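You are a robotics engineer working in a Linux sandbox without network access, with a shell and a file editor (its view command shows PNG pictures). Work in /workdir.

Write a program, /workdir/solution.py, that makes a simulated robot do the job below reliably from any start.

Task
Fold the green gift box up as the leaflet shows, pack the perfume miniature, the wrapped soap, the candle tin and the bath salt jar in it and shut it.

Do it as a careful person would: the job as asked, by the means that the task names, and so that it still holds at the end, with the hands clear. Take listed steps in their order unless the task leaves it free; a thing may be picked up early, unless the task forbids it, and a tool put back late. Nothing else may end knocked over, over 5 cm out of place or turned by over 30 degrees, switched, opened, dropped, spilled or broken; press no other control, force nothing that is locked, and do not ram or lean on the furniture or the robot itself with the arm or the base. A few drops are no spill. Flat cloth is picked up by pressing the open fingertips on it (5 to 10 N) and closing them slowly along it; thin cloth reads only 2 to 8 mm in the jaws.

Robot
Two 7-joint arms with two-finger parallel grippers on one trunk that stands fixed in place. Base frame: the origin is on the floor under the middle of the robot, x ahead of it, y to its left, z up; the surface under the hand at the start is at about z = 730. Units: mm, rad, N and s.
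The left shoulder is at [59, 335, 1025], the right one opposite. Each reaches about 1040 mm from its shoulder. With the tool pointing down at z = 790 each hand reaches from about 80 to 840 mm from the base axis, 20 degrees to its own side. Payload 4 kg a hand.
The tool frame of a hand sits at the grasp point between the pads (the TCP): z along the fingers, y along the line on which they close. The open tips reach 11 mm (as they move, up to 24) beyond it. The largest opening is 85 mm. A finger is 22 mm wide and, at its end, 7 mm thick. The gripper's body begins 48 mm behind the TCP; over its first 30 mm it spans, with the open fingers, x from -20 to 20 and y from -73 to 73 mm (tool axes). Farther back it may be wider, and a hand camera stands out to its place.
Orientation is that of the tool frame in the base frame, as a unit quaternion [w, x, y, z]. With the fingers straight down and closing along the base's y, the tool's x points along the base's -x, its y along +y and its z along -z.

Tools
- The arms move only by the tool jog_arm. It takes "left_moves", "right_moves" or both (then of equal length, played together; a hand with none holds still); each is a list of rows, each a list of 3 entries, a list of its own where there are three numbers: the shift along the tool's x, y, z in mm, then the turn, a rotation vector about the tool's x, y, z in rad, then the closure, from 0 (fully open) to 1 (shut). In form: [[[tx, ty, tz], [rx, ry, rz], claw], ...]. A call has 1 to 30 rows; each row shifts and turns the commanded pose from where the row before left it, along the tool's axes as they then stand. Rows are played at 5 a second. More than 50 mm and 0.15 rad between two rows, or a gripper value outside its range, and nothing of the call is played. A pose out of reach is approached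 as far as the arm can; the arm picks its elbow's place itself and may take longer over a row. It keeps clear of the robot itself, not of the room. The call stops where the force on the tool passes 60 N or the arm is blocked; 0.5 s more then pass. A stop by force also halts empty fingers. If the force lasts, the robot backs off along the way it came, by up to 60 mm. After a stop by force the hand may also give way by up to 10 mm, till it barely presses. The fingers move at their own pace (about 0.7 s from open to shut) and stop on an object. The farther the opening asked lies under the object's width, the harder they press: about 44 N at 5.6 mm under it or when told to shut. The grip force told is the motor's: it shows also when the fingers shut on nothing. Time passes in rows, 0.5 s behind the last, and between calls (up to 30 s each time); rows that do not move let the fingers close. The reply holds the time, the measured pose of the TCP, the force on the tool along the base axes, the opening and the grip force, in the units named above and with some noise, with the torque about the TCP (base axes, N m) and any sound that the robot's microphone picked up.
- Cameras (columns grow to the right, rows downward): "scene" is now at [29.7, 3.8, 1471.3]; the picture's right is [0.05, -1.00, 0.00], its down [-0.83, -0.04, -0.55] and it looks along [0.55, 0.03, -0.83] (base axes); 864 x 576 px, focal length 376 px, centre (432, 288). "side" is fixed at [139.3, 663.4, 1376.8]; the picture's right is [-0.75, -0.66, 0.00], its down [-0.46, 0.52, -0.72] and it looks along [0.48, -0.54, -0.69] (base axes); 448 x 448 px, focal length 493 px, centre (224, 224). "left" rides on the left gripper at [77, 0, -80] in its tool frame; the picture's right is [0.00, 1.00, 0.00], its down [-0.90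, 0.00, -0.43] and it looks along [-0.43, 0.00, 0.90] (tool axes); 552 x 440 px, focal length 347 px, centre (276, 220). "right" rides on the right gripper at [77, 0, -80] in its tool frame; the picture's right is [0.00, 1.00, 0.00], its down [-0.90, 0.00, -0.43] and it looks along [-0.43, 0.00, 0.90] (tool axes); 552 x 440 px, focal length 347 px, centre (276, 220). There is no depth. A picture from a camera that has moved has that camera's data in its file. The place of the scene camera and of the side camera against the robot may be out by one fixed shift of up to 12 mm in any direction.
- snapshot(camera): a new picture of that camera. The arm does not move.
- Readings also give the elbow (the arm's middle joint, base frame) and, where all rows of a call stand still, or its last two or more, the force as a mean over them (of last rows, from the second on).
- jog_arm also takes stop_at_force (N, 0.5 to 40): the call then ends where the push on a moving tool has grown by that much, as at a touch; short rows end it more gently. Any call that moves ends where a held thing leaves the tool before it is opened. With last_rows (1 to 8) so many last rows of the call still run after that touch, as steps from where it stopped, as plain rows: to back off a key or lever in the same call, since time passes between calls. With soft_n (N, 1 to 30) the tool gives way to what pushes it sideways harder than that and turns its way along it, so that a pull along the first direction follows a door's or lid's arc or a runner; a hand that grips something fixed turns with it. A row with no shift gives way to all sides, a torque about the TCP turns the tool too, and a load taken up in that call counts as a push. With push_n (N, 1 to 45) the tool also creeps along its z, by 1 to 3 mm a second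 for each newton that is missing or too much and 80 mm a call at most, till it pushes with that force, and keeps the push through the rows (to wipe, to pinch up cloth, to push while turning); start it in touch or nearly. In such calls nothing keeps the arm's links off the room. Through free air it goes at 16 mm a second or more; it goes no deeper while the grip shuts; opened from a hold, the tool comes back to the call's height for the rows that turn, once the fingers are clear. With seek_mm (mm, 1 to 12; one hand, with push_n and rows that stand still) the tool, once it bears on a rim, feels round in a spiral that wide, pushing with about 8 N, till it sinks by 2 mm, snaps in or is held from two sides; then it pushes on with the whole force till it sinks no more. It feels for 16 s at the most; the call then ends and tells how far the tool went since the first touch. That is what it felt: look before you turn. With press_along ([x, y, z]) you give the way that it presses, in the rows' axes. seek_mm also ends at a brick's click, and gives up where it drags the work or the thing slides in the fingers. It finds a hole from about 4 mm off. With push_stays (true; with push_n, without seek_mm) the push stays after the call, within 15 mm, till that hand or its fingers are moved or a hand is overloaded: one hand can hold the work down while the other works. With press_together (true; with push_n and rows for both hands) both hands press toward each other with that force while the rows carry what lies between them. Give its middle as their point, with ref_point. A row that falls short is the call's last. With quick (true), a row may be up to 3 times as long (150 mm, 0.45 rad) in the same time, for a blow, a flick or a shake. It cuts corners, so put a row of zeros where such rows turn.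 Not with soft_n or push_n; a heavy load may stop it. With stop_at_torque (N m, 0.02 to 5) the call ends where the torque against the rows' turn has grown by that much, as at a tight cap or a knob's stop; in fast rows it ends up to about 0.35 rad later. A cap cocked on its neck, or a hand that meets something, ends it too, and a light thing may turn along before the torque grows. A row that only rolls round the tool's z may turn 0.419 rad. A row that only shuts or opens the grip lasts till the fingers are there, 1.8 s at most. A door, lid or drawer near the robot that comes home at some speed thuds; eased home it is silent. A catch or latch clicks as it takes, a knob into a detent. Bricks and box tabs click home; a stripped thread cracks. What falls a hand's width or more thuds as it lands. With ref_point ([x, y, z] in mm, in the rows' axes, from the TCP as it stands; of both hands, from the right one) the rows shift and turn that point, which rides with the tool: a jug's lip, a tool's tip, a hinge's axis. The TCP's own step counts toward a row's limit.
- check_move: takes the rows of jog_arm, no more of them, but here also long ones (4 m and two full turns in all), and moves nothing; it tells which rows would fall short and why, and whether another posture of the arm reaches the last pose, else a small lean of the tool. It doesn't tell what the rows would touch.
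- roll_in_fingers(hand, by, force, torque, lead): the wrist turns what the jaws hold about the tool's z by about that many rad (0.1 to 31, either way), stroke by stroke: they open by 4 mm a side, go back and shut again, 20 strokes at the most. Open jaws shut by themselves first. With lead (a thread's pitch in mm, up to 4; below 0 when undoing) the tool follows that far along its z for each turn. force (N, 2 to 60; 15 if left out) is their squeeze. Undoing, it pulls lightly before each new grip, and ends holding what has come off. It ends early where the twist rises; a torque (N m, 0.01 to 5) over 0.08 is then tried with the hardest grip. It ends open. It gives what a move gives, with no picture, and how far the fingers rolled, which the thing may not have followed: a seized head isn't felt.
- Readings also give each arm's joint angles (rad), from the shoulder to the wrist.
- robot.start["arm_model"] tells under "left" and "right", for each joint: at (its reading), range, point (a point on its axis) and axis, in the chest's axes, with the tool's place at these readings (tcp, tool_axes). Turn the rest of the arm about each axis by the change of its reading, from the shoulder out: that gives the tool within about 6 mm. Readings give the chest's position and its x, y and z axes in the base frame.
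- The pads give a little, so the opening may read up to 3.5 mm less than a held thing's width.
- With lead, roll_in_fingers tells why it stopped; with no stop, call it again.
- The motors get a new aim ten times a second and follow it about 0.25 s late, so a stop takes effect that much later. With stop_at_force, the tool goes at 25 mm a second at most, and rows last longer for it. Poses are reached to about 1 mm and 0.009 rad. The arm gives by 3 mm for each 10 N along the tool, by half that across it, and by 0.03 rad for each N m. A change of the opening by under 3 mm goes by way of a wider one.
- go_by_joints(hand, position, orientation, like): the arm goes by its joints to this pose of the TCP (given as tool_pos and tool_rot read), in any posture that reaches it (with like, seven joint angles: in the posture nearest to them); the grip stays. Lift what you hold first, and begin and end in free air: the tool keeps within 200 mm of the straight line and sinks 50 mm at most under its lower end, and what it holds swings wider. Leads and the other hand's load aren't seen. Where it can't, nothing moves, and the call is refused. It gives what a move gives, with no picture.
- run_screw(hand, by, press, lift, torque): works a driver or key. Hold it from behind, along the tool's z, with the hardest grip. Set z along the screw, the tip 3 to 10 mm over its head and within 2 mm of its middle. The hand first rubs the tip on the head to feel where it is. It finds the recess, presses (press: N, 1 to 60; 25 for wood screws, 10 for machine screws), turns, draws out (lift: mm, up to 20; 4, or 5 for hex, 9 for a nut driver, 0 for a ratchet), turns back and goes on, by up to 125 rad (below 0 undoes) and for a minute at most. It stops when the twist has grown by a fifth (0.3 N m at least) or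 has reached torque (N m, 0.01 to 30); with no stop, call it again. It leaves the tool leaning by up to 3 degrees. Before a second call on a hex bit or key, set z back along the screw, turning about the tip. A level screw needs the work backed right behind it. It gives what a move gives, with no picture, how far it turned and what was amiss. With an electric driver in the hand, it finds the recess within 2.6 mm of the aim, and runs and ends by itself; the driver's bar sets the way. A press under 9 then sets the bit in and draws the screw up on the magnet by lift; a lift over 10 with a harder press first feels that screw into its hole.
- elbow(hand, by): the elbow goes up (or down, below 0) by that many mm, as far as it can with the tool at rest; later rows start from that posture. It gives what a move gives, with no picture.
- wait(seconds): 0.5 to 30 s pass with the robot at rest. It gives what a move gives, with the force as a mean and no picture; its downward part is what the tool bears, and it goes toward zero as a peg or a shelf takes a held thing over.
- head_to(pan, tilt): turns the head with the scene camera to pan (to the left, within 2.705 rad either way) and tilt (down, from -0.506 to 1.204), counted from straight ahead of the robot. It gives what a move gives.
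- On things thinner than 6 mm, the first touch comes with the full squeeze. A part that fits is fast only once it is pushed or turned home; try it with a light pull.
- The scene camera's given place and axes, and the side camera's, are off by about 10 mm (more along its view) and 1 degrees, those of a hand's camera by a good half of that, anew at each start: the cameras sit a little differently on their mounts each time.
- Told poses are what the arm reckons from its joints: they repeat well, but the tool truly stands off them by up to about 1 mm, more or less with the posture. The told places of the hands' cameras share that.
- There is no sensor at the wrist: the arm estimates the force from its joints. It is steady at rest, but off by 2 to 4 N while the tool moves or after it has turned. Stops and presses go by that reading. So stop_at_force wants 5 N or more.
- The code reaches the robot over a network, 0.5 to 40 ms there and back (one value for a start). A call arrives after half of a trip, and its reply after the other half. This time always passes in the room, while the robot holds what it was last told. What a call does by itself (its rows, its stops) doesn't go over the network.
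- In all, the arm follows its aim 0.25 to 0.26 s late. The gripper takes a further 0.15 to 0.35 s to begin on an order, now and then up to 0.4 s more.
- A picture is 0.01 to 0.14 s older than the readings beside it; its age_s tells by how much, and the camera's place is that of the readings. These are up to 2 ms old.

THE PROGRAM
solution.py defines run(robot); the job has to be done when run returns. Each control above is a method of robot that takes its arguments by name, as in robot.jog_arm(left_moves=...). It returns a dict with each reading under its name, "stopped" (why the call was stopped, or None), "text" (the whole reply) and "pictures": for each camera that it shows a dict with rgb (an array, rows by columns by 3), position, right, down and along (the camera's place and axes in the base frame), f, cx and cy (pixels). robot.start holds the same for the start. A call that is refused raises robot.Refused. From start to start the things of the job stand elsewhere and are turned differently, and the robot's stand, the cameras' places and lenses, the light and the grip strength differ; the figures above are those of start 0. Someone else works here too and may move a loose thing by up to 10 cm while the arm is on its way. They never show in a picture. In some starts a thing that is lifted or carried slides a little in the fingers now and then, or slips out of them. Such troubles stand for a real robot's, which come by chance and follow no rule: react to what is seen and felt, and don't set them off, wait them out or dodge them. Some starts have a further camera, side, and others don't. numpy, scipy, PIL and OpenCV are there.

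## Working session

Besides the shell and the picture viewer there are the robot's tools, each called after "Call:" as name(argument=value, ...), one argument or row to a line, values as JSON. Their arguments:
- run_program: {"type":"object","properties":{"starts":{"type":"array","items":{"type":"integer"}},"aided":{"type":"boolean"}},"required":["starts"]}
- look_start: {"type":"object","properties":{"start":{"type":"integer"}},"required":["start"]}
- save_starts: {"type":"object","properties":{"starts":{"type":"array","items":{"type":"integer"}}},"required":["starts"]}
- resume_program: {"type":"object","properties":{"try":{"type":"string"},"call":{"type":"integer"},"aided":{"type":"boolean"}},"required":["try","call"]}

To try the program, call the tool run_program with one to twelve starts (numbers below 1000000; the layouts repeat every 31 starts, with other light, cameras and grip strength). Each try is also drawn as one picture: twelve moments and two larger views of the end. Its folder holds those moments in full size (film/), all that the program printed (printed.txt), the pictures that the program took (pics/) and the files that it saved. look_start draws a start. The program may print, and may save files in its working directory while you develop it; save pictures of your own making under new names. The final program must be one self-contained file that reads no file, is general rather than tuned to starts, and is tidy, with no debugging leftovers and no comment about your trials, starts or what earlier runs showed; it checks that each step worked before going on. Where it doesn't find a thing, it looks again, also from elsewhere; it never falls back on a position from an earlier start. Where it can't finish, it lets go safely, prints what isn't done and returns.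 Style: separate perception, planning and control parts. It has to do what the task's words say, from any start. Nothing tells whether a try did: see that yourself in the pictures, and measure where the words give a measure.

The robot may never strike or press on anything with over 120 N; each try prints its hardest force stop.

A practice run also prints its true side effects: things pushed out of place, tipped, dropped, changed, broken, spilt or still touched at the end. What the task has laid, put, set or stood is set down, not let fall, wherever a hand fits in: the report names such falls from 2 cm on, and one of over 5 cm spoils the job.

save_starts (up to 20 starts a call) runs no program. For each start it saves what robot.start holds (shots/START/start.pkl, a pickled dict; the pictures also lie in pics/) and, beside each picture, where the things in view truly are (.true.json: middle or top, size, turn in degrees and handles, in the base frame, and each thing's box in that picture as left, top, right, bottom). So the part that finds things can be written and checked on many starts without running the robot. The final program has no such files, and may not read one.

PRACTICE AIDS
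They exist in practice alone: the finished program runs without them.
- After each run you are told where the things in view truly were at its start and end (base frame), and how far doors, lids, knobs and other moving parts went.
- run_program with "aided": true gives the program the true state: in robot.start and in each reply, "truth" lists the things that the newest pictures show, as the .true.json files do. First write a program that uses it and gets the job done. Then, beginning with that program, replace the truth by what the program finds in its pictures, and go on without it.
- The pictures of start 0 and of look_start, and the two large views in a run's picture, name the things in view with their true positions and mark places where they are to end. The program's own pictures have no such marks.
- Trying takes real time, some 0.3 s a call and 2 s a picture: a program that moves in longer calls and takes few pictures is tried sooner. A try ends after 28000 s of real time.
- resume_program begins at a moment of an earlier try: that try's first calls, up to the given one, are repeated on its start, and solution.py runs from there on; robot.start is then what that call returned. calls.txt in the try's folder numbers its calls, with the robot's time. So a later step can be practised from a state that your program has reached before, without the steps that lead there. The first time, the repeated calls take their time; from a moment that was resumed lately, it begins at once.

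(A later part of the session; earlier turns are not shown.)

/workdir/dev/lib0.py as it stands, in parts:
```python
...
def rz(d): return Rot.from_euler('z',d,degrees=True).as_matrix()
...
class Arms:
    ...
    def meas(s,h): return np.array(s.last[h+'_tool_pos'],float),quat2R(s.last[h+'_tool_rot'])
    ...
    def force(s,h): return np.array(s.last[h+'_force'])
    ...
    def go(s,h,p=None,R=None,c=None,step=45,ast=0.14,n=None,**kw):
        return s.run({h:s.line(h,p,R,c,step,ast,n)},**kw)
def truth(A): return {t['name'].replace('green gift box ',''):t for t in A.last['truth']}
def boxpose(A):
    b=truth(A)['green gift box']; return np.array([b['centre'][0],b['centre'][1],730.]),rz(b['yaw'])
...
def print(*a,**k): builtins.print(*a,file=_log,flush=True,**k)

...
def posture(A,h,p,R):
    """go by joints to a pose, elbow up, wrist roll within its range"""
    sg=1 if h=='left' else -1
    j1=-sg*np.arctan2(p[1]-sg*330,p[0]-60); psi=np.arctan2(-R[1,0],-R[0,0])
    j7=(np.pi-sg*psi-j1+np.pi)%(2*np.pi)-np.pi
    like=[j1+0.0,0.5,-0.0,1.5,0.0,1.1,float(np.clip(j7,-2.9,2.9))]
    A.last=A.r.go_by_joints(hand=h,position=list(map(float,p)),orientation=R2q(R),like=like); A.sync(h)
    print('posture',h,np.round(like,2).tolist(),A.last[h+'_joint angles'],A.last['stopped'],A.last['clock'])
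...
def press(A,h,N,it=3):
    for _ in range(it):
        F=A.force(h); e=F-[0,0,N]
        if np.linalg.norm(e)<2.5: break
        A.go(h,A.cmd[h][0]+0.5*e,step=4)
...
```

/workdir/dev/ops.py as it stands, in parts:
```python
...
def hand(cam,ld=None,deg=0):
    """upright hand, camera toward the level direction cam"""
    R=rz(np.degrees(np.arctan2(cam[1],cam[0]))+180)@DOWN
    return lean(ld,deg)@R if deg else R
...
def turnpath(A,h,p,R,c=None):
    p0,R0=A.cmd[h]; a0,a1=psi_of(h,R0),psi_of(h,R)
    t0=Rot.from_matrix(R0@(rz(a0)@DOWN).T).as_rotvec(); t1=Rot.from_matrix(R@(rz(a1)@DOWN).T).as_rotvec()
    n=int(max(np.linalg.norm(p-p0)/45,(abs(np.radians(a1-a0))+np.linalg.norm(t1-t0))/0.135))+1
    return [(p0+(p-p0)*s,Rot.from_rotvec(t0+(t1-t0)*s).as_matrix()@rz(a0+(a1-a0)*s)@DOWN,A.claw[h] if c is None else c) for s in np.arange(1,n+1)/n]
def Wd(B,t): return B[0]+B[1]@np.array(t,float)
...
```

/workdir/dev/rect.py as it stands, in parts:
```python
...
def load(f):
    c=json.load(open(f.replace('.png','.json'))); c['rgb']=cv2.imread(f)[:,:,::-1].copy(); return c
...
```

```bash
cd /workdir; cat > dev/e27.py <<'E'
import pickle
def run(robot):
    t0=time.time()
    A=Arms(robot); A.claw={'left':1,'right':1}; rec=[]
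    T=truth(A); b=T.get('green gift box')
    SG={'left':1,'right':-1}
    def park(h):
        posture(A,h,np.array([330,SG[h]*470,980.]),hand([1,-SG[h]*0.5]))
    for h in SG: park(h)
    A.go('left',c=1); A.go('right',c=1); print(list(A.last.keys()),A.last.get('pictures') and list(A.last['pictures']))
    A.last=robot.snapshot(camera='scene'); print(list(A.last.keys()))
    T=truth(A); B=boxpose(A); print([(k,v['centre'],v['yaw']) for k,v in T.items() if 'gift' in k or 'board' in k])
    board=T.get('goods board')
    def log(h,tag):
        A.last=robot.wait(seconds=0.5)
        rec.append(dict(h=h,tag=tag,cmd=A.cmd[h],meas=A.meas(h),F=A.force(h),T=np.array(A.last[h+'_wrist_torque']),q=A.last[h+'_joint angles'],elbow=A.last[h+'_elbow']))
    for h in SG:
        sh=np.array([59,SG[h]*335.]); c=Wd(B,[0,30,0]); d=c[:2]-sh; D=np.linalg.norm(d); d/=D
        for a in(-110,0,110):
            cam=(rz(a)@[*d,0])[:2]
            for ln in(0,10,20,30,40):
                R=hand(cam,-d,ln); al=R@[-.43,0,.9]; p=c-al*330-R@[77,0,-80]; w=p-R[:,2]*310
                if np.linalg.norm(w-[*sh,1025])<690: break
            A.run({h:turnpath(A,h,p,R)}); log(h,'view'); print(h,a,ln,A.last[h+'_joint angles']); robot.snapshot(camera=h)
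        for ln,ld in((0,[1,0]),(28,-d),(28,[0,SG[h]])):
            R=hand(d,ld,ln); p=c+Z*60-R[:,2]*24
            if np.linalg.norm(p-R[:,2]*310-[*sh,1025])>715: continue
            A.run({h:turnpath(A,h,p,R)}); A.go(h,p-Z*45); log(h,'free')
            for z in(58,64,70):
                A.go(h,p-Z*z,step=5); log(h,'z')
            press(A,h,40); log(h,'z'); p0=A.cmd[h][0]
            for v in([7,0,0],[-7,0,0],[0,0,0],[0,7,0],[0,-7,0],[0,0,0]):
                A.go(h,p0+v,step=5); log(h,'lat')
            A.go(h,p+Z*60,step=15); log(h,'free')
        if h=='right' and board:
            c=np.array(board['centre'],float); d=c[:2]-sh; d/=np.linalg.norm(d)
            for dist,cl in((300,1),(200,0)):
                R=hand(d); p=c-R@[-.43,0,.9]*dist-R@[77,0,-80]
                A.run({h:turnpath(A,h,p+Z*0,R,cl)}); robot.wait(seconds=1); robot.snapshot(camera=h)
        A.run({h:turnpath(A,h,np.array([330,SG[h]*470,980.]),hand([1,-SG[h]*0.5]))})
    pickle.dump(dict(rec=rec,start={k:v for k,v in robot.start.items() if k!='pictures'},truth=T),open('rec.pkl','wb'))
    print('wall',t0,time.time())
E
cat dev/lib0.py dev/ops.py dev/e27.py > solution.py
```

```text
(no output)
```

Call:
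run_program(
  starts=[5,21,13,1],
  aided=true,
)

```text
start 5: the program crashed; ended at 60 s after 42 calls; force stops 0; side effects: none; picture: runs/042_start5/film.png
truly, at the start (base frame, mm): green gift box middle [359.0, 200.0, 731.0], turned -92.0 degrees; perfume miniature middle [498.0, -85.0, 749.0], turned -6.0 degrees; green gift box inside top [361.0, 200.0, 733.0], turned -92.0 degrees; wrapped soap middle [581.0, -94.0, 749.0], turned -2.0 degrees; candle tin middle [487.0, -185.0, 750.0], turned -6.0 degrees; bath salt jar middle [571.0, -194.0, 751.0], turned -6.0 degrees; goods board middle [535.0, -138.0, 734.0], turned -6.0 degrees; green gift box back wall middle [455.0, 197.0, 731.0], turned to -0.0 degrees (shut 90.0, open 0.0); green gift box right back ear middle [450.0, 82.0, 731.0], turned to 0.0 degrees (shut 90.0, open 0.0); green gift box right side middle [355.0, 84.0, 731.0], turned to 0.0 degrees (shut 90.0, open 0.0); green gift box right lid wing middle [544.0, 88.0, 731.0], turned to 0.0 degrees (shut 90.0, open 0.0); green gift box lid middle [545.0, 194.0, 731.0], turned to 0.0 degrees (shut 90.0, open 0.0); green gift box left back ear middle [458.0, 312.0, 731.0], turned to 0.0 degrees (shut 90.0, open 0.0); green gift box front wall middle [263.0, 203.0, 731.0], turned to -0.0 degrees (shut 90.0, open 0.0); green gift box right front ear middle [259.0, 88.0, 731.0], turned to 0.0 degrees (shut 90.0, open 0.0); green gift box left side middle [363.0, 316.0, 731.0], turned to 0.0 degrees (shut 90.0, open 0.0)
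truly, at the end (base frame, mm): green gift box middle [356.0, 202.0, 732.0], turned -92.0 degrees; perfume miniature middle [498.0, -85.0, 749.0], turned -6.0 degrees; green gift box inside top [358.0, 202.0, 733.0], turned -92.0 degrees; wrapped soap middle [581.0, -94.0, 749.0], turned -2.0 degrees; candle tin middle [487.0, -185.0, 750.0], turned -6.0 degrees; bath salt jar middle [571.0, -194.0, 751.0], turned -6.0 degrees; green gift box back wall middle [452.0, 199.0, 731.0], turned to 0.0 degrees (shut 90.0, open 0.0); green gift box left side middle [360.0, 318.0, 732.0], turned to 0.1 degrees (shut 90.0, open 0.0); green gift box right side middle [353.0, 87.0, 732.0], turned to 0.1 degrees (shut 90.0, open 0.0); green gift box front wall middle [261.0, 205.0, 732.0], turned to -0.0 degrees (shut 90.0, open 0.0); green gift box left back ear middle [455.0, 314.0, 732.0], turned to 0.2 degrees (shut 90.0, open 0.0); green gift box right back ear middle [448.0, 84.0, 732.0], turned to 0.2 degrees (shut 90.0, open 0.0); green gift box wall top middle [238.0, 206.0, 732.0], turned to -0.0 degrees (shut 90.0, open 0.0); green gift box lid middle [543.0, 196.0, 731.0], turned to -0.0 degrees (shut 90.0, open 0.0); green gift box left front ear middle [264.0, 321.0, 732.0], turned to -0.0 degrees (shut 90.0, open 0.0); green gift box inner wall middle [216.0, 207.0, 732.0], turned to -0.0 degrees (shut 90.0, open 0.0)
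truly, parts that move: green gift box back wall turns from 90 (shut) to 0 (open) degrees: -0 at the start, -0 to 0.2 on the way, 0 at the end; green gift box right back ear turns from 90 (shut) to 0 (open) degrees: 0 at the start, 0 to 0.2 on the way, 0.2 at the end; green gift box right side turns from 90 (shut) to 0 (open) degrees: 0 at the start, 0 to 0.1 on the way, 0.1 at the end; green gift box right lid wing turns from 90 (shut) to 0 (open) degrees: 0 at the start, 0 to 0 on the way, 0 at the end; green gift box lid turns from 90 (shut) to 0 (open) degrees: 0 at the start, 0 to 0 on the way, -0 at the end; green gift box left back ear turns from 90 (shut) to 0 (open) degrees: 0 at the start, 0 to 0.2 on the way, 0.2 at the end; green gift box front wall turns from 90 (shut) to 0 (open) degrees: -0 at the start, -0 to -0 on the way, -0 at the end; green gift box right front ear turns from 90 (shut) to 0 (open) degrees: 0 at the start, 0 to 0 on the way, -0 at the end
Traceback (most recent call last):
  File "solution.py", line 267, in run
    A.run({h:turnpath(A,h,p,R)}); A.go(h,p-Z*45); log(h,'free')
    ~~~~~^^^^^^^^^^^^^^^^^^^^^^^
  File "solution.py", line 37, in run
    if bad: raise Short()
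            ^^^^^^^^^^^^^
<run_path>.Short

start 21: the program ran to its end; ended at 242 s after 193 calls; force stops 0; side effects: none; picture: runs/042_start21/film.png
truly, at the start (base frame, mm): green gift box middle [603.0, -65.0, 731.0], turned -56.0 degrees; perfume miniature middle [396.0, -268.0, 749.0], turned -34.0 degrees; green gift box inside top [604.0, -64.0, 733.0], turned -56.0 degrees; wrapped soap middle [466.0, -315.0, 749.0], turned -30.0 degrees; candle tin middle [340.0, -351.0, 750.0], turned -34.0 degrees; bath salt jar middle [410.0, -398.0, 751.0], turned -34.0 degrees; green gift box left front ear middle [458.0, -24.0, 731.0], turned to 0.0 degrees (shut 90.0, open 0.0); green gift box left side middle [538.0, 31.0, 731.0], turned to 0.0 degrees (shut 90.0, open 0.0); green gift box inner wall middle [487.0, -143.0, 731.0], turned to 0.0 degrees (shut 90.0, open 0.0); green gift box wall top middle [505.0, -131.0, 731.0], turned to -0.0 degrees (shut 90.0, open 0.0); green gift box front wall middle [523.0, -119.0, 731.0], turned to -0.0 degrees (shut 90.0, open 0.0); goods board middle [404.0, -331.0, 734.0], turned -34.0 degrees; green gift box left back ear middle [617.0, 84.0, 731.0], turned to 0.0 degrees (shut 90.0, open 0.0); green gift box right front ear middle [587.0, -215.0, 731.0], turned to 0.0 degrees (shut 90.0, open 0.0); green gift box back wall middle [682.0, -11.0, 731.0], turned to -0.0 degrees (shut 90.0, open 0.0); green gift box right side middle [667.0, -161.0, 731.0], turned to 0.0 degrees (shut 90.0, open 0.0)
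truly, at the end (base frame, mm): green gift box middle [580.0, -61.0, 731.0], turned -56.0 degrees; perfume miniature middle [396.0, -268.0, 749.0], turned -34.0 degrees; green gift box inside top [581.0, -61.0, 733.0], turned -56.0 degrees; wrapped soap middle [466.0, -315.0, 749.0], turned -30.0 degrees; candle tin middle [340.0, -351.0, 750.0], turned -34.0 degrees; bath salt jar middle [410.0, -398.0, 751.0], turned -34.0 degrees; goods board middle [404.0, -331.0, 734.0], turned -34.0 degrees; green gift box right front ear middle [563.0, -211.0, 732.0], turned to 0.0 degrees (shut 90.0, open 0.0); green gift box inner wall middle [463.0, -139.0, 732.0], turned to -0.0 degrees (shut 90.0, open 0.0)
truly, parts that move: green gift box left front ear turns from 90 (shut) to 0 (open) degrees: 0 at the start, 0 to 0.3 on the way, 0.3 at the end; green gift box left side turns from 90 (shut) to 0 (open) degrees: 0 at the start, 0 to 0.3 on the way, 0.3 at the end; green gift box inner wall turns from 90 (shut) to 0 (open) degrees: 0 at the start, 0 to 0 on the way, -0 at the end; green gift box wall top turns from 90 (shut) to 0 (open) degrees: -0 at the start, -0 to -0 on the way, -0 at the end; green gift box front wall turns from 90 (shut) to 0 (open) degrees: -0 at the start, -0 to 0.4 on the way, 0.3 at the end; green gift box left back ear turns from 90 (shut) to 0 (open) degrees: 0 at the start, 0 to 0.4 on the way, 0.4 at the end; green gift box right front ear turns from 90 (shut) to 0 (open) degrees: 0 at the start, 0 to 0 on the way, 0 at the end; green gift box back wall turns from 90 (shut) to 0 (open) degrees: -0 at the start, -0 to 0.2 on the way, 0 at the end

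start 13: the program ran to its end; ended at 217 s after 166 calls; force stops 0; side effects: none; picture: runs/042_start13/film.png
truly, at the start (base frame, mm): green gift box middle [645.0, 67.0, 731.0], turned -10.0 degrees; perfume miniature middle [380.0, -194.0, 749.0], turned 121.0 degrees; green gift box inside top [646.0, 69.0, 733.0], turned -10.0 degrees; wrapped soap middle [337.0, -122.0, 749.0], turned 125.0 degrees; candle tin middle [466.0, -142.0, 750.0], turned 121.0 degrees; bath salt jar middle [422.0, -71.0, 751.0], turned 121.0 degrees; green gift box left back ear middle [548.0, 180.0, 731.0], turned to 0.0 degrees (shut 90.0, open 0.0); green gift box left side middle [531.0, 87.0, 731.0], turned to 0.0 degrees (shut 90.0, open 0.0); green gift box left lid wing middle [573.0, 271.0, 731.0], turned to 0.0 degrees (shut 90.0, open 0.0); green gift box back wall middle [662.0, 161.0, 731.0], turned to -0.0 degrees (shut 90.0, open 0.0); green gift box left front ear middle [515.0, -8.0, 731.0], turned to 0.0 degrees (shut 90.0, open 0.0); green gift box lid middle [677.0, 251.0, 731.0], turned to 0.0 degrees (shut 90.0, open 0.0); green gift box front wall middle [629.0, -27.0, 731.0], turned to -0.0 degrees (shut 90.0, open 0.0); green gift box lid flap middle [692.0, 335.0, 731.0], turned to 0.0 degrees (shut 90.0, open 0.0); green gift box wall top middle [625.0, -49.0, 731.0], turned to -0.0 degrees (shut 90.0, open 0.0); green gift box right back ear middle [775.0, 141.0, 731.0], turned to 0.0 degrees (shut 90.0, open 0.0)
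truly, at the end (base frame, mm): green gift box middle [629.0, 67.0, 731.0], turned -11.0 degrees; perfume miniature middle [380.0, -194.0, 749.0], turned 121.0 degrees; green gift box inside top [630.0, 69.0, 733.0], turned -11.0 degrees; wrapped soap middle [337.0, -122.0, 749.0], turned 125.0 degrees; candle tin middle [466.0, -142.0, 750.0], turned 121.0 degrees; bath salt jar middle [422.0, -71.0, 751.0], turned 121.0 degrees; green gift box left lid wing middle [560.0, 272.0, 732.0], turned to 0.0 degrees (shut 90.0, open 0.0); goods board middle [399.0, -133.0, 734.0], turned 121.0 degrees; green gift box left back ear middle [534.0, 182.0, 732.0], turned to 0.3 degrees (shut 90.0, open 0.0); green gift box lid flap middle [680.0, 335.0, 732.0], turned to -0.0 degrees (shut 90.0, open 0.0)
truly, parts that move: green gift box left back ear turns from 90 (shut) to 0 (open) degrees: 0 at the start, 0 to 0.3 on the way, 0.3 at the end; green gift box left side turns from 90 (shut) to 0 (open) degrees: 0 at the start, 0 to 0.2 on the way, 0.2 at the end; green gift box left lid wing turns from 90 (shut) to 0 (open) degrees: 0 at the start, 0 to 0 on the way, 0 at the end; green gift box back wall turns from 90 (shut) to 0 (open) degrees: -0 at the start, -0 to 0.2 on the way, 0 at the end; green gift box left front ear turns from 90 (shut) to 0 (open) degrees: 0 at the start, 0 to 0 on the way, -0 at the end; green gift box lid turns from 90 (shut) to 0 (open) degrees: 0 at the start, -0.1 to 0 on the way, -0 at the end; green gift box front wall turns from 90 (shut) to 0 (open) degrees: -0 at the start, -0 to 0.3 on the way, 0.3 at the end; green gift box lid flap turns from 90 (shut) to 0 (open) degrees: 0 at the start, 0 to 0 on the way, -0 at the end

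start 1: the program ran to its end; ended at 236 s after 193 calls; force stops 0; side effects: none; picture: runs/042_start1/film.png
truly, at the start (base frame, mm): green gift box middle [487.0, 192.0, 731.0], turned 47.0 degrees; perfume miniature middle [560.0, -215.0, 749.0], turned 176.0 degrees; green gift box inside top [486.0, 193.0, 733.0], turned 47.0 degrees; wrapped soap middle [477.0, -208.0, 749.0], turned 180.0 degrees; candle tin middle [568.0, -115.0, 750.0], turned 176.0 degrees; bath salt jar middle [484.0, -109.0, 751.0], turned 176.0 degrees; goods board middle [522.0, -164.0, 734.0], turned 176.0 degrees; green gift box back wall middle [418.0, 257.0, 731.0], turned to -0.0 degrees (shut 90.0, open 0.0); green gift box right side middle [567.0, 276.0, 731.0], turned to 0.0 degrees (shut 90.0, open 0.0); green gift box right back ear middle [497.0, 341.0, 731.0], turned to 0.0 degrees (shut 90.0, open 0.0); green gift box front wall middle [557.0, 126.0, 731.0], turned to -0.0 degrees (shut 90.0, open 0.0); green gift box lid middle [352.0, 319.0, 731.0], turned to 0.0 degrees (shut 90.0, open 0.0); green gift box right front ear middle [637.0, 210.0, 731.0], turned to 0.0 degrees (shut 90.0, open 0.0); green gift box left side middle [408.0, 108.0, 731.0], turned to 0.0 degrees (shut 90.0, open 0.0); green gift box right lid wing middle [423.0, 398.0, 731.0], turned to 0.0 degrees (shut 90.0, open 0.0); green gift box left back ear middle [339.0, 173.0, 731.0], turned to 0.0 degrees (shut 90.0, open 0.0)
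truly, at the end (base frame, mm): green gift box middle [467.0, 185.0, 731.0], turned 46.0 degrees; perfume miniature middle [560.0, -215.0, 749.0], turned 176.0 degrees; green gift box inside top [466.0, 186.0, 733.0], turned 46.0 degrees; wrapped soap middle [477.0, -208.0, 749.0], turned 180.0 degrees; candle tin middle [568.0, -115.0, 750.0], turned 176.0 degrees; bath salt jar middle [484.0, -109.0, 751.0], turned 176.0 degrees; green gift box right lid wing middle [405.0, 393.0, 732.0], turned to 0.0 degrees (shut 90.0, open 0.0); green gift box lid flap middle [271.0, 375.0, 731.0], turned to -0.0 degrees (shut 90.0, open 0.0); green gift box lid middle [333.0, 315.0, 732.0], turned to -0.0 degrees (shut 90.0, open 0.0); green gift box right back ear middle [479.0, 334.0, 732.0], turned to 0.4 degrees (shut 90.0, open 0.0); green gift box back wall middle [398.0, 252.0, 731.0], turned to 0.0 degrees (shut 90.0, open 0.0); green gift box left lid wing middle [257.0, 241.0, 732.0], turned to 0.0 degrees (shut 90.0, open 0.0); green gift box right side middle [547.0, 268.0, 732.0], turned to 0.2 degrees (shut 90.0, open 0.0); green gift box left back ear middle [318.0, 169.0, 732.0], turned to 0.4 degrees (shut 90.0, open 0.0); goods board middle [522.0, -164.0, 734.0], turned 176.0 degrees; green gift box left side middle [386.0, 102.0, 732.0], turned to 0.2 degrees (shut 90.0, open 0.0)
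truly, parts that move: green gift box back wall turns from 90 (shut) to 0 (open) degrees: -0 at the start, -0 to 0.2 on the way, 0 at the end; green gift box right side turns from 90 (shut) to 0 (open) degrees: 0 at the start, 0 to 0.2 on the way, 0.2 at the end; green gift box right back ear turns from 90 (shut) to 0 (open) degrees: 0 at the start, 0 to 0.4 on the way, 0.4 at the end; green gift box front wall turns from 90 (shut) to 0 (open) degrees: -0 at the start, -0 to 0.3 on the way, 0.3 at the end; green gift box lid turns from 90 (shut) to 0 (open) degrees: 0 at the start, -0.1 to 0 on the way, -0 at the end; green gift box right front ear turns from 90 (shut) to 0 (open) degrees: 0 at the start, 0 to 0 on the way, -0 at the end; green gift box left side turns from 90 (shut) to 0 (open) degrees: 0 at the start, 0 to 0.2 on the way, 0.2 at the end; green gift box right lid wing turns from 90 (shut) to 0 (open) degrees: 0 at the start, 0 to 0 on the way, 0 at the end
```

```bash
cd /workdir; for d in runs/04[2-5]*; do echo $d; cut -c1-330 $d/log.txt | tail -n 12; tail -1 $d/calls.txt; done
```

```text
runs/042_start1
posture left [-0.48, 0.5, -0.0, 1.5, 0.0, 1.1, 0.94] [-0.85, 0.093, -0.394, 2.0, 0.038, 1.058, 0.906] None 6.1
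posture right [-0.48, 0.5, -0.0, 1.5, 0.0, 1.1, 0.94] [-0.855, 0.093, -0.405, 2.002, 0.044, 1.056, 0.894] None 11.5
['stopped', 'text', 'clock', 'left_tool_pos', 'left_tool_rot', 'left_force', 'left_mean force', 'left_wrist_torque', 'left_grip_width', 'left_grip_force', 'left_joint angles', 'left_elbow', 'right_tool_pos', 'right_tool_rot', 'right_force', 'right_mean force', 'right_wrist_torque', 'right_grip_width', 'right_grip_force', 'right_
['stopped', 'text', 'taken', 'truth', 'pictures']
[('green gift box', [487.0, 192.0, 731.0], 47.0), ('goods board', [522.0, -164.0, 734.0], 176.0)]
left -110 0 [-0.169, 0.473, -0.862, 1.777, 0.414, 1.079, 1.368]
left 0 0 [0.086, 0.529, -0.307, 1.508, 0.175, 1.129, -0.138]
left 110 0 [0.229, 0.33, 0.134, 1.801, -0.051, 1.007, -1.7]
right -110 10 [0.932, 0.698, 0.22, 1.213, -0.192, 1.079, -1.679]
right 0 20 [0.813, 0.686, -0.223, 1.237, 0.201, 0.887, -0.129]
right 110 10 [0.714, 0.784, -0.66, 1.203, 0.543, 1.138, 1.475]
wall 1797989445.5501435 1797989753.2189436
193 235.7 s jog_arm
runs/042_start13
left -110 0 [0.195, 0.922, -0.764, 0.92, 0.59, 1.482, 1.52]
left 0 10 [0.202, 0.827, -0.415, 0.963, 0.337, 1.229, -0.168]
left 110 0 [0.271, 0.817, -0.01, 0.93, 0.009, 1.395, -1.812]
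right -110 10 [0.623, 0.833, 0.241, 0.951, -0.22, 1.208, -1.698]
right 0 20 [0.555, 0.81, -0.157, 0.99, 0.141, 1.0, -0.068]
right 110 10 [0.511, 0.887, -0.539, 0.937, 0.469, 1.241, 1.59]
STOPPED stopped in row 3 (right hand): the arm was blocked; the commanded pose is now the measured
STOPPED stopped in row 9 (right hand): the arm was blocked; the commanded pose is now the measured
STOPPED stopped in row 3 (right hand): the arm was blocked; the commanded pose is now the measured
STOPPED stopped in row 3 (right hand): the arm was blocked (hand on something outside); the comman
STOPPED stopped in row 3 (right hand): the arm was blocked (hand on something outside); the comman
wall 1797989444.3510423 1797989713.9419377
166 216.9 s jog_arm
runs/042_start21
posture right [-0.48, 0.5, -0.0, 1.5, 0.0, 1.1, 0.94] [-0.869, 0.093, -0.414, 2.002, 0.038, 1.056, 0.897] None 15.4
['stopped', 'text', 'clock', 'left_tool_pos', 'left_tool_rot', 'left_force', 'left_mean force', 'left_wrist_torque', 'left_grip_width', 'left_grip_force', 'left_joint angles', 'left_elbow', 'right_tool_pos', 'right_tool_rot', 'right_force', 'right_mean force', 'right_wrist_torque', 'right_grip_width', 'right_grip_force', 'right_
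['stopped', 'text', 'taken', 'truth', 'pictures']
[('green gift box', [603.0, -65.0, 731.0], -56.0), ('goods board', [404.0, -331.0, 734.0], -34.0)]
left -110 10 [0.314, 0.85, -0.827, 1.164, 0.686, 1.21, 1.41]
left 0 20 [0.37, 0.728, -0.415, 1.21, 0.36, 0.92, -0.216]
left 110 10 [0.485, 0.716, 0.021, 1.171, -0.042, 1.087, -1.784]
STOPPED stopped in row 2 (left hand): the arm was blocked; the commanded pose is now the measured 
right -110 0 [0.45, 0.812, 0.211, 0.951, -0.157, 1.391, -1.721]
right 0 10 [0.38, 0.794, -0.194, 0.983, 0.159, 1.203, -0.08]
right 110 0 [0.339, 0.874, -0.579, 0.937, 0.443, 1.433, 1.588]
wall 1797989445.8526094 1797989755.6773055
193 242.4 s jog_arm
runs/042_start5
posture left [-0.48, 0.5, -0.0, 1.5, 0.0, 1.1, 0.94] [-0.777, 0.087, -0.316, 2.004, 0.028, 1.058, 0.916] None 5.3
posture right [-0.48, 0.5, -0.0, 1.5, 0.0, 1.1, 0.94] [-0.901, 0.093, -0.452, 2.004, 0.049, 1.054, 0.892] None 10.7
['stopped', 'text', 'clock', 'left_tool_pos', 'left_tool_rot', 'left_force', 'left_mean force', 'left_wrist_torque', 'left_grip_width', 'left_grip_force', 'left_joint angles', 'left_elbow', 'right_tool_pos', 'right_tool_rot', 'right_force', 'right_mean force', 'right_wrist_torque', 'right_grip_width', 'right_grip_force', 'right_
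['stopped', 'text', 'taken', 'truth', 'pictures']
[('green gift box', [359.0, 200.0, 731.0], -92.0)]
left -110 0 [-0.182, 0.325, -0.929, 1.97, 0.311, 0.997, 1.412]
left 0 0 [0.105, 0.398, -0.375, 1.733, 0.169, 1.044, -0.154]
left 110 0 [0.227, 0.194, 0.038, 1.993, -0.002, 0.951, -1.721]
SHORT left 13.246722730923269 0.10016970077960023 ['clock: 60.4', 'left hand out of reach, approached as far as the arm can: row 4 (row 4: joint 4 at its end (1 is at the shoulder); short by 13.0 mm and 0.105 rad)']
42 60.4 s jog_arm
```

```bash
cd /workdir; cut -c1-600 runs/042_start13/log.txt | sed -n 3p; cat runs/042_start13/printed.txt | head; python3 - <<'E'
import pickle,numpy as np
np.set_printoptions(suppress=True,precision=1,linewidth=200)
from scipy.spatial.transform import Rotation as Rot
for s,h in((13,'right'),(21,'left')):
    D=pickle.load(open(f'runs/042_start{s}/rec.pkl','rb'))
    print(s)
    for r in D['rec']:
        if r['h']!=h: continue
        t=lambda x:x[0]+x[1][:,2]*24
        print(r['tag'],t(r['meas']),t(r['meas'])-t(r['cmd']),np.degrees(Rot.from_matrix(r['meas'][1]@r['cmd'][1].T).as_rotvec()),r['F'],r['T'],np.round(r['q'],2).tolist())
E
```

```text
['stopped', 'text', 'clock', 'left_tool_pos', 'left_tool_rot', 'left_force', 'left_mean force', 'left_wrist_torque', 'left_grip_width', 'left_grip_force', 'left_joint angles', 'left_elbow', 'right_tool_pos', 'right_tool_rot', 'right_force', 'right_mean force', 'right_wrist_torque', 'right_grip_width', 'right_grip_force', 'right_joint angles', 'right_elbow', "right joints allow a turn about the tool's z of", 'chest position', 'chest axes', 'head pan, tilt', 'truth', 'pictures'] {}
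13
view [640.9  15.4 917.1] [-0.5  0.7  0.8] [-0.   0.1  0.3] [-2.2  0.2 -1. ] [ 0.1 -0.1 -0.1] [0.62, 0.83, 0.24, 0.95, -0.22, 1.21, -1.7]
view [646.4  94.  934.6] [0.3 0.4 1. ] [ 0.1 -0.2  0.1] [-1.9  0.8 -2.7] [-0.1 -0.2 -0.1] [0.56, 0.81, -0.16, 0.99, 0.14, 1.0, -0.07]
view [569.2 113.4 916.8] [-0.3  0.2  0.6] [ 0.3  0.1 -0.2] [ 0.   0.2 -0.2] [0.  0.3 0.1] [0.51, 0.89, -0.54, 0.94, 0.47, 1.24, 1.59]
free [651.1  96.6 746.3] [0.9 0.1 1.3] [0.1 0.  0.3] [-1.9  2.2 -0.8] [-0.2  0.1 -0.4] [0.6, 0.98, -0.04, 1.37, 0.09, 0.3, -0.06]
z [652.   97.9 738.2] [1.8 1.3 6.2] [ 0.3 -0.3  0.2] [-2.2  0.7  5.2] [-0.2  0.1 -0.1] [0.6, 0.99, -0.04, 1.38, 0.09, 0.28, -0.06]
z [652.5  98.3 737.9] [ 2.3  1.8 11.9] [ 0.4 -0.5  0.2] [-5.1 -1.  11.6] [-0.4  0.1 -0.1] [0.6, 0.99, -0.04, 1.38, 0.09, 0.28, -0.06]
z [652.6  98.5 737.9] [ 2.4  2.  17.9] [ 0.4 -0.6  0.2] [-8.1 -3.9 19.4] [-0.4  0.1 -0.2] [0.6, 0.99, -0.04, 1.38, 0.09, 0.27, -0.06]
z [652.7  98.6 738. ] [12.3  7.5 37.6] [ 1.6 -2.3  0. ] [-3.4 -2.3 35.6] [-0.3 -0.  -0.2] [0.61, 0.99, -0.03, 1.42, 0.09, 0.2, -0.07]
lat [652.8  98.8 737.8] [ 5.5  7.6 37.5] [ 1.3 -1.6  0.2] [-13.3  -4.4  39.2] [-0.3  0.2 -0.3] [0.6, 0.99, -0.04, 1.4, 0.09, 0.23, -0.06]
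lat [652.6  98.8 738.9] [ 0.1  0.1 -0.1] [0. 0. 0.] [-1.5  1.1  0.5] [-0.   0.2 -0.1] [0.62, 0.98, -0.01, 1.44, 0.09, 0.16, -0.08]
lat [652.8  98.4 739.2] [ 0.1  0.1 -0.1] [0. 0. 0.] [-3.3 -0.1  4.2] [-0.3  0.2 -0.2] [0.63, 0.98, 0.0, 1.5, 0.08, 0.07, -0.08]
lat [653.3  99.  738.9] [11.  -0.3 37.1] [ 1.1 -2.1 -0.4] [-10.4 -12.5  45.5] [-0.4  0.2 -0.2] [0.65, 0.98, 0.04, 1.54, 0.07, -0.02, -0.09]
lat [653.3  98.9 739.7] [0.5 0.2 0.1] [-0.  -0.1 -0.1] [-3.8  1.2  3. ] [-0.1  0.1 -0.2] [0.63, 0.97, 0.0, 1.56, 0.08, -0.06, -0.08]
lat [653.2  98.7 739.4] [10.   5.5 36.7] [ 1.6 -2.4 -0.2] [-8.6 -5.4 40.3] [-0.2  0.1 -0.3] [0.64, 0.98, 0.02, 1.61, 0.07, -0.16, -0.08]
free [654.3  98.4 849.9] [ 1.2 -0.2 -2.4] [ 0.1 -0.1 -0.1] [-2.   1.5 -1.2] [-0.2  0.3 -0. ] [0.61, 0.78, -0.03, 1.53, 0.08, 0.17, -0.06]
free [650.4  96.8 743.2] [ 0.2  0.2 -1.8] [-0.   0.1  0.2] [-1.9  1.1 -2.3] [-0.   0.1 -0. ] [0.25, 1.19, -0.46, 0.97, -0.04, 0.83, 0.26]
z [651.8  97.7 736.8] [1.6 1.1 4.8] [ 0.3 -0.   0. ] [-5.4 -1.3  8. ] [-0.1 -0.  -0.1] [0.25, 1.2, -0.46, 0.96, -0.04, 0.82, 0.27]
z [651.9  97.7 736.5] [ 1.7  1.2 10.5] [ 0.4 -0.   0. ] [-7.2 -2.8 14.4] [-0.1  0.3 -0.2] [0.25, 1.2, -0.46, 0.96, -0.04, 0.82, 0.27]
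z [652.3  98.  736.3] [ 2.1  1.4 16.3] [ 0.5 -0.1  0.2] [-9.2 -4.6 22.4] [-0.2  0.5 -0.2] [0.25, 1.21, -0.46, 0.96, -0.04, 0.82, 0.28]
z [652.5  97.8 736.4] [13.   5.6 33. ] [ 1.5 -1.4 -0.2] [-3.3 -1.2 36.4] [ 0.4  0.4 -0.2] [0.23, 1.19, -0.47, 1.02, -0.04, 0.75, 0.29]
lat [652.5  97.9 736.3] [ 6.   5.6 32.9] [ 1.3 -0.7  0.2] [-11.2  -3.5  39.8] [ 0.4  0.6 -0.2] [0.24, 1.2, -0.48, 0.99, -0.04, 0.78, 0.29]
lat [652.5  97.7 737.9] [ 0.2  0.1 -0.2] [-0.1 -0.  -0. ] [-4.   0.4  0.1] [ 0.1  0.2 -0.1] [0.23, 1.18, -0.48, 1.05, -0.04, 0.71, 0.29]
lat [652.8  97.5 736.9] [12.3  4.6 33.1] [ 1.4 -1.6 -0.4] [-2.7 -0.6 36.6] [ 0.2  0.5 -0.1] [0.2, 1.17, -0.5, 1.11, -0.05, 0.64, 0.32]
lat [652.8  97.7 736.8] [12.3 -2.2 33. ] [ 0.8 -1.3 -0.4] [ -7.  -10.4  40. ] [ 0.1  0.6 -0.1] [0.22, 1.17, -0.48, 1.09, -0.05, 0.66, 0.3]
lat [652.8  97.  738.4] [ 0.  0. -0.] [-0.2 -0.1  0.1] [-3.3  0.4  1.1] [ 0.   0.3 -0.1] [0.2, 1.17, -0.5, 1.12, -0.05, 0.62, 0.33]
lat [653.1  97.1 737.3] [11.9  3.4 33. ] [ 1.2 -1.5 -0.2] [-6.  -5.  38.2] [ 0.1  0.4 -0.1] [0.18, 1.17, -0.52, 1.17, -0.05, 0.56, 0.35]
free [652.2  99.1 849.8] [ 0.3  1.1 -1.1] [-0.2 -0.1  0.1] [-1.6  1.3 -2.7] [ 0.1  0.2 -0.2] [0.21, 1.0, -0.5, 1.08, -0.07, 0.81, 0.25]
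21
view [548.6 -66.6 916.4] [0.8 1.3 0.2] [-0.1  0.1  0.1] [-0.2  0.3  1.1] [ 0.2 -0.1  0.1] [0.31, 0.85, -0.83, 1.16, 0.69, 1.21, 1.41]
view [623.7 -45.  933.3] [ 0.   0.4 -0.2] [-0.1  0.2 -0.2] [ 2.1  2.8 -0.8] [-0.1  0.4 -0. ] [0.37, 0.73, -0.42, 1.21, 0.36, 0.92, -0.22]
view [616.5  33.3 915.6] [ 0.5 -0.  -0.6] [-0.   0.4  0. ] [ 1.6  1.9 -0.8] [0.1 0.2 0.2] [0.48, 0.72, 0.02, 1.17, -0.04, 1.09, -1.78]
free [627.4 -48.3 744.4] [-0.5 -0.1 -0.6] [-0.2  0.1 -0. ] [0.9 1.7 0.3] [0.  0.1 0.3] [0.49, 1.19, -0.32, 0.75, 0.31, 1.23, -0.12]
z [627.4 -48.5 732.9] [-0.5 -0.3  0.9] [-0.2  0.1 -0. ] [0.6 2.9 2.5] [-0.1  0.3  0.5] [0.49, 1.21, -0.32, 0.76, 0.31, 1.21, -0.12]
z [627.7 -48.7 732.7] [-0.2 -0.5  6.7] [-0.2  0.1 -0. ] [-1.9  4.9  9.5] [-0.   0.4  0.5] [0.49, 1.21, -0.32, 0.75, 0.31, 1.21, -0.12]
z [628.1 -49.2 732.7] [ 0.2 -0.9 12.7] [-0.2 -0.2  0. ] [-4.   6.4 17.3] [0.1 0.4 0.4] [0.49, 1.21, -0.31, 0.76, 0.31, 1.21, -0.12]
z [628.2 -49.4 732.5] [ 6.  -8.4 31.8] [-1.1 -0.9 -0. ] [-2.8  2.3 37.8] [0.3 0.6 0.5] [0.47, 1.2, -0.35, 0.8, 0.35, 1.17, -0.14]
lat [628.3 -49.4 732.4] [-0.8 -8.5 31.7] [-1.  -0.1 -0. ] [-12.    5.5  40.9] [0.1 1.  0.6] [0.47, 1.21, -0.35, 0.76, 0.34, 1.2, -0.13]
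lat [628.5 -49.4 732.7] [13.4 -8.5 32. ] [-1.4 -1.8  0.1] [ 9.2 -1.8 33.3] [0.2 0.6 0.3] [0.47, 1.18, -0.34, 0.84, 0.35, 1.13, -0.16]
lat [628.4 -49.4 732.5] [ 6.3 -8.5 31.8] [-1.1 -1.   0.1] [-0.8  1.2 37.8] [0.2 0.7 0.4] [0.47, 1.2, -0.35, 0.8, 0.34, 1.16, -0.14]
lat [628.4 -48.9 732.6] [  6.2 -15.   31.9] [-1.9 -1.1 -0. ] [ 2.2 -8.3 33.4] [0.  0.6 0.4] [0.46, 1.18, -0.35, 0.83, 0.34, 1.14, -0.14]
lat [628.6 -49.1 732.4] [ 6.4 -1.1 31.7] [-0.4 -0.8  0. ] [-4.1  9.8 39.3] [0.3 0.6 0.3] [0.48, 1.2, -0.34, 0.78, 0.34, 1.18, -0.14]
lat [628.6 -49.2 732.4] [ 6.5 -8.3 31.7] [-1.1 -1.   0.1] [-1.8  1.9 37.7] [0.2 0.5 0.4] [0.47, 1.2, -0.34, 0.8, 0.34, 1.16, -0.14]
free [627.6 -48.6 849.2] [-0.2 -0.4 -0.8] [-0.2  0.2 -0. ] [-0.5  2.4 -0.2] [ 0.2 -0.1  0.3] [0.5, 1.1, -0.34, 0.61, 0.3, 1.46, -0.1]
free [627.2 -48.3 743.8] [-0.7 -0.1 -1.2] [ 0.   0.2 -0.1] [ 1.6  2.7 -0.3] [-0.1  0.4  0.2] [0.42, 0.93, -0.29, 1.56, 0.87, 0.26, -0.74]
z [627.9 -48.9 737.7] [ 0.  -0.6  5.7] [ 0.  -0.1  0.1] [-2.   3.2  7.5] [0.2 0.2 0.3] [0.43, 0.94, -0.26, 1.56, 0.87, 0.24, -0.75]
z [628.  -49.1 737.5] [ 0.1 -0.8 11.5] [-0.2 -0.4  0. ] [-4.9  5.5 16.4] [0.2 0.3 0.4] [0.44, 0.94, -0.25, 1.56, 0.88, 0.23, -0.76]
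z [628.7 -49.6 737.5] [ 0.9 -1.3 17.5] [-0.2 -0.5  0. ] [-7.8  8.8 25.1] [0.1 0.2 0.4] [0.44, 0.94, -0.24, 1.57, 0.88, 0.22, -0.76]
z [628.7 -49.6 737.7] [  7.9 -10.7  32.1] [-1.6 -2.  -0.2] [-0.2  2.2 37.1] [-0.2  0.3  0.2] [0.48, 0.93, -0.16, 1.61, 0.89, 0.13, -0.81]
lat [628.8 -49.6 737.5] [  1.  -10.7  31.9] [-1.2 -1.2 -0.4] [-11.2   5.2  41.1] [-0.2  0.6  0.2] [0.45, 0.94, -0.22, 1.59, 0.89, 0.17, -0.78]
lat [628.8 -49.5 737.7] [ 15.  -10.6  32. ] [-1.9 -2.6 -0.1] [ 9.2 -0.7 32.5] [-0.2 -0.1  0.1] [0.52, 0.92, -0.11, 1.62, 0.88, 0.09, -0.83]
lat [628.8 -49.5 737.5] [  8.  -10.6  31.9] [-1.5 -1.9 -0.3] [-2.2  2.2 36.8] [-0.1  0.2  0.1] [0.48, 0.93, -0.17, 1.6, 0.88, 0.13, -0.8]
lat [628.8 -49.6 738.3] [ 0.1 -0.4 -0.1] [0. 0. 0.] [1.4 2.4 2.7] [-0.1  0.4 -0. ] [0.48, 0.92, -0.16, 1.62, 0.88, 0.1, -0.79]
lat [629.3 -49.9 737.8] [ 7.8 -3.  31.5] [-1.1 -1.8 -0. ] [-4.8  9.8 43. ] [ 0.   0.5 -0.2] [0.56, 0.92, -0.03, 1.66, 0.86, -0.0, -0.83]
lat [629.2 -49.9 737.9] [  7.6 -10.   31.6] [-1.7 -1.9 -0.3] [-1.6  2.5 39.9] [-0.1  0.6 -0.1] [0.56, 0.92, -0.02, 1.66, 0.86, -0.03, -0.82]
free [629.3 -48.3 849.4] [ 0.7  0.8 -1.2] [ 0.1  0.1 -0.1] [ 1.9  0.9 -0.5] [0.1 0.2 0. ] [0.29, 0.78, -0.48, 1.56, 0.79, 0.41, -0.62]
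free [628.5 -47.5 743.8] [ 0.6  0.7 -1.2] [0.2 0.  0.1] [ 2.5  2.8 -1. ] [-0.   0.7  0.1] [0.0, 1.24, -0.88, 1.18, 0.52, 0.78, -0.07]
z [628.9 -48.  736.1] [1.  0.2 4.1] [0.1 0.1 0. ] [-2.2  4.7  7.8] [-0.1  0.3  0.3] [0.0, 1.25, -0.88, 1.17, 0.52, 0.77, -0.06]
z [629.2 -48.2 735.8] [1.3 0.  9.8] [-0.1 -0.   0. ] [-3.5  6.1 15.6] [-0.   0.4  0.4] [0.0, 1.25, -0.88, 1.17, 0.52, 0.77, -0.06]
z [629.3 -48.2 735.7] [ 1.4  0.  15.7] [-0.3  0.1 -0. ] [-6.1  6.5 24.1] [0.1 0.6 0.4] [0.0, 1.25, -0.88, 1.17, 0.51, 0.77, -0.05]
z [629.4 -48.1 735.7] [ 7.6 -6.4 30.1] [-1.5 -0.7  0.1] [-2.7  1.7 38.4] [-0.2  0.5  0.2] [-0.02, 1.26, -0.91, 1.2, 0.55, 0.74, -0.06]
lat [629.4 -48.2 735.5] [ 0.6 -6.4 29.8] [-1.4  0.2 -0.4] [-11.3   4.1  41.2] [-0.1  0.7  0.3] [-0.02, 1.27, -0.91, 1.17, 0.54, 0.77, -0.05]
lat [629.2 -48.1 736. ] [14.5 -6.4 30.3] [-1.8 -1.7  0.6] [ 6.4 -2.1 35.5] [-0.1  0.1  0.3] [-0.03, 1.25, -0.9, 1.23, 0.55, 0.7, -0.08]
lat [629.1 -48.2 735.8] [ 7.4 -6.4 30.2] [-1.6 -0.9  0.1] [-1.6  1.  38.8] [-0.2  0.4  0.2] [-0.02, 1.26, -0.9, 1.21, 0.54, 0.73, -0.06]
lat [629.2 -48.1 736. ] [  7.4 -13.4  30.3] [-2.2 -1.   0. ] [ 0.3 -7.3 36.7] [-0.5  0.3  0.4] [-0.03, 1.26, -0.91, 1.21, 0.54, 0.72, -0.05]
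lat [629.2 -48.3 735.6] [ 7.4  0.5 29.9] [-0.8 -0.4  0.1] [-6.7 10.7 42.3] [0.2 0.7 0.2] [-0.01, 1.26, -0.89, 1.19, 0.54, 0.75, -0.06]
lat [629.3 -48.2 735.8] [ 7.5 -6.5 30.2] [-1.5 -0.7  0.1] [-3.4  0.9 39.5] [0.1 0.6 0.1] [-0.02, 1.26, -0.9, 1.2, 0.53, 0.73, -0.06]
free [628.8 -47.5 848.1] [ 0.9  0.7 -1.9] [ 0.1  0.  -0.1] [2.7 1.1 0.4] [ 0.3  0.3 -0.1] [-0.01, 1.1, -0.96, 1.12, 0.47, 0.96, -0.09]
```

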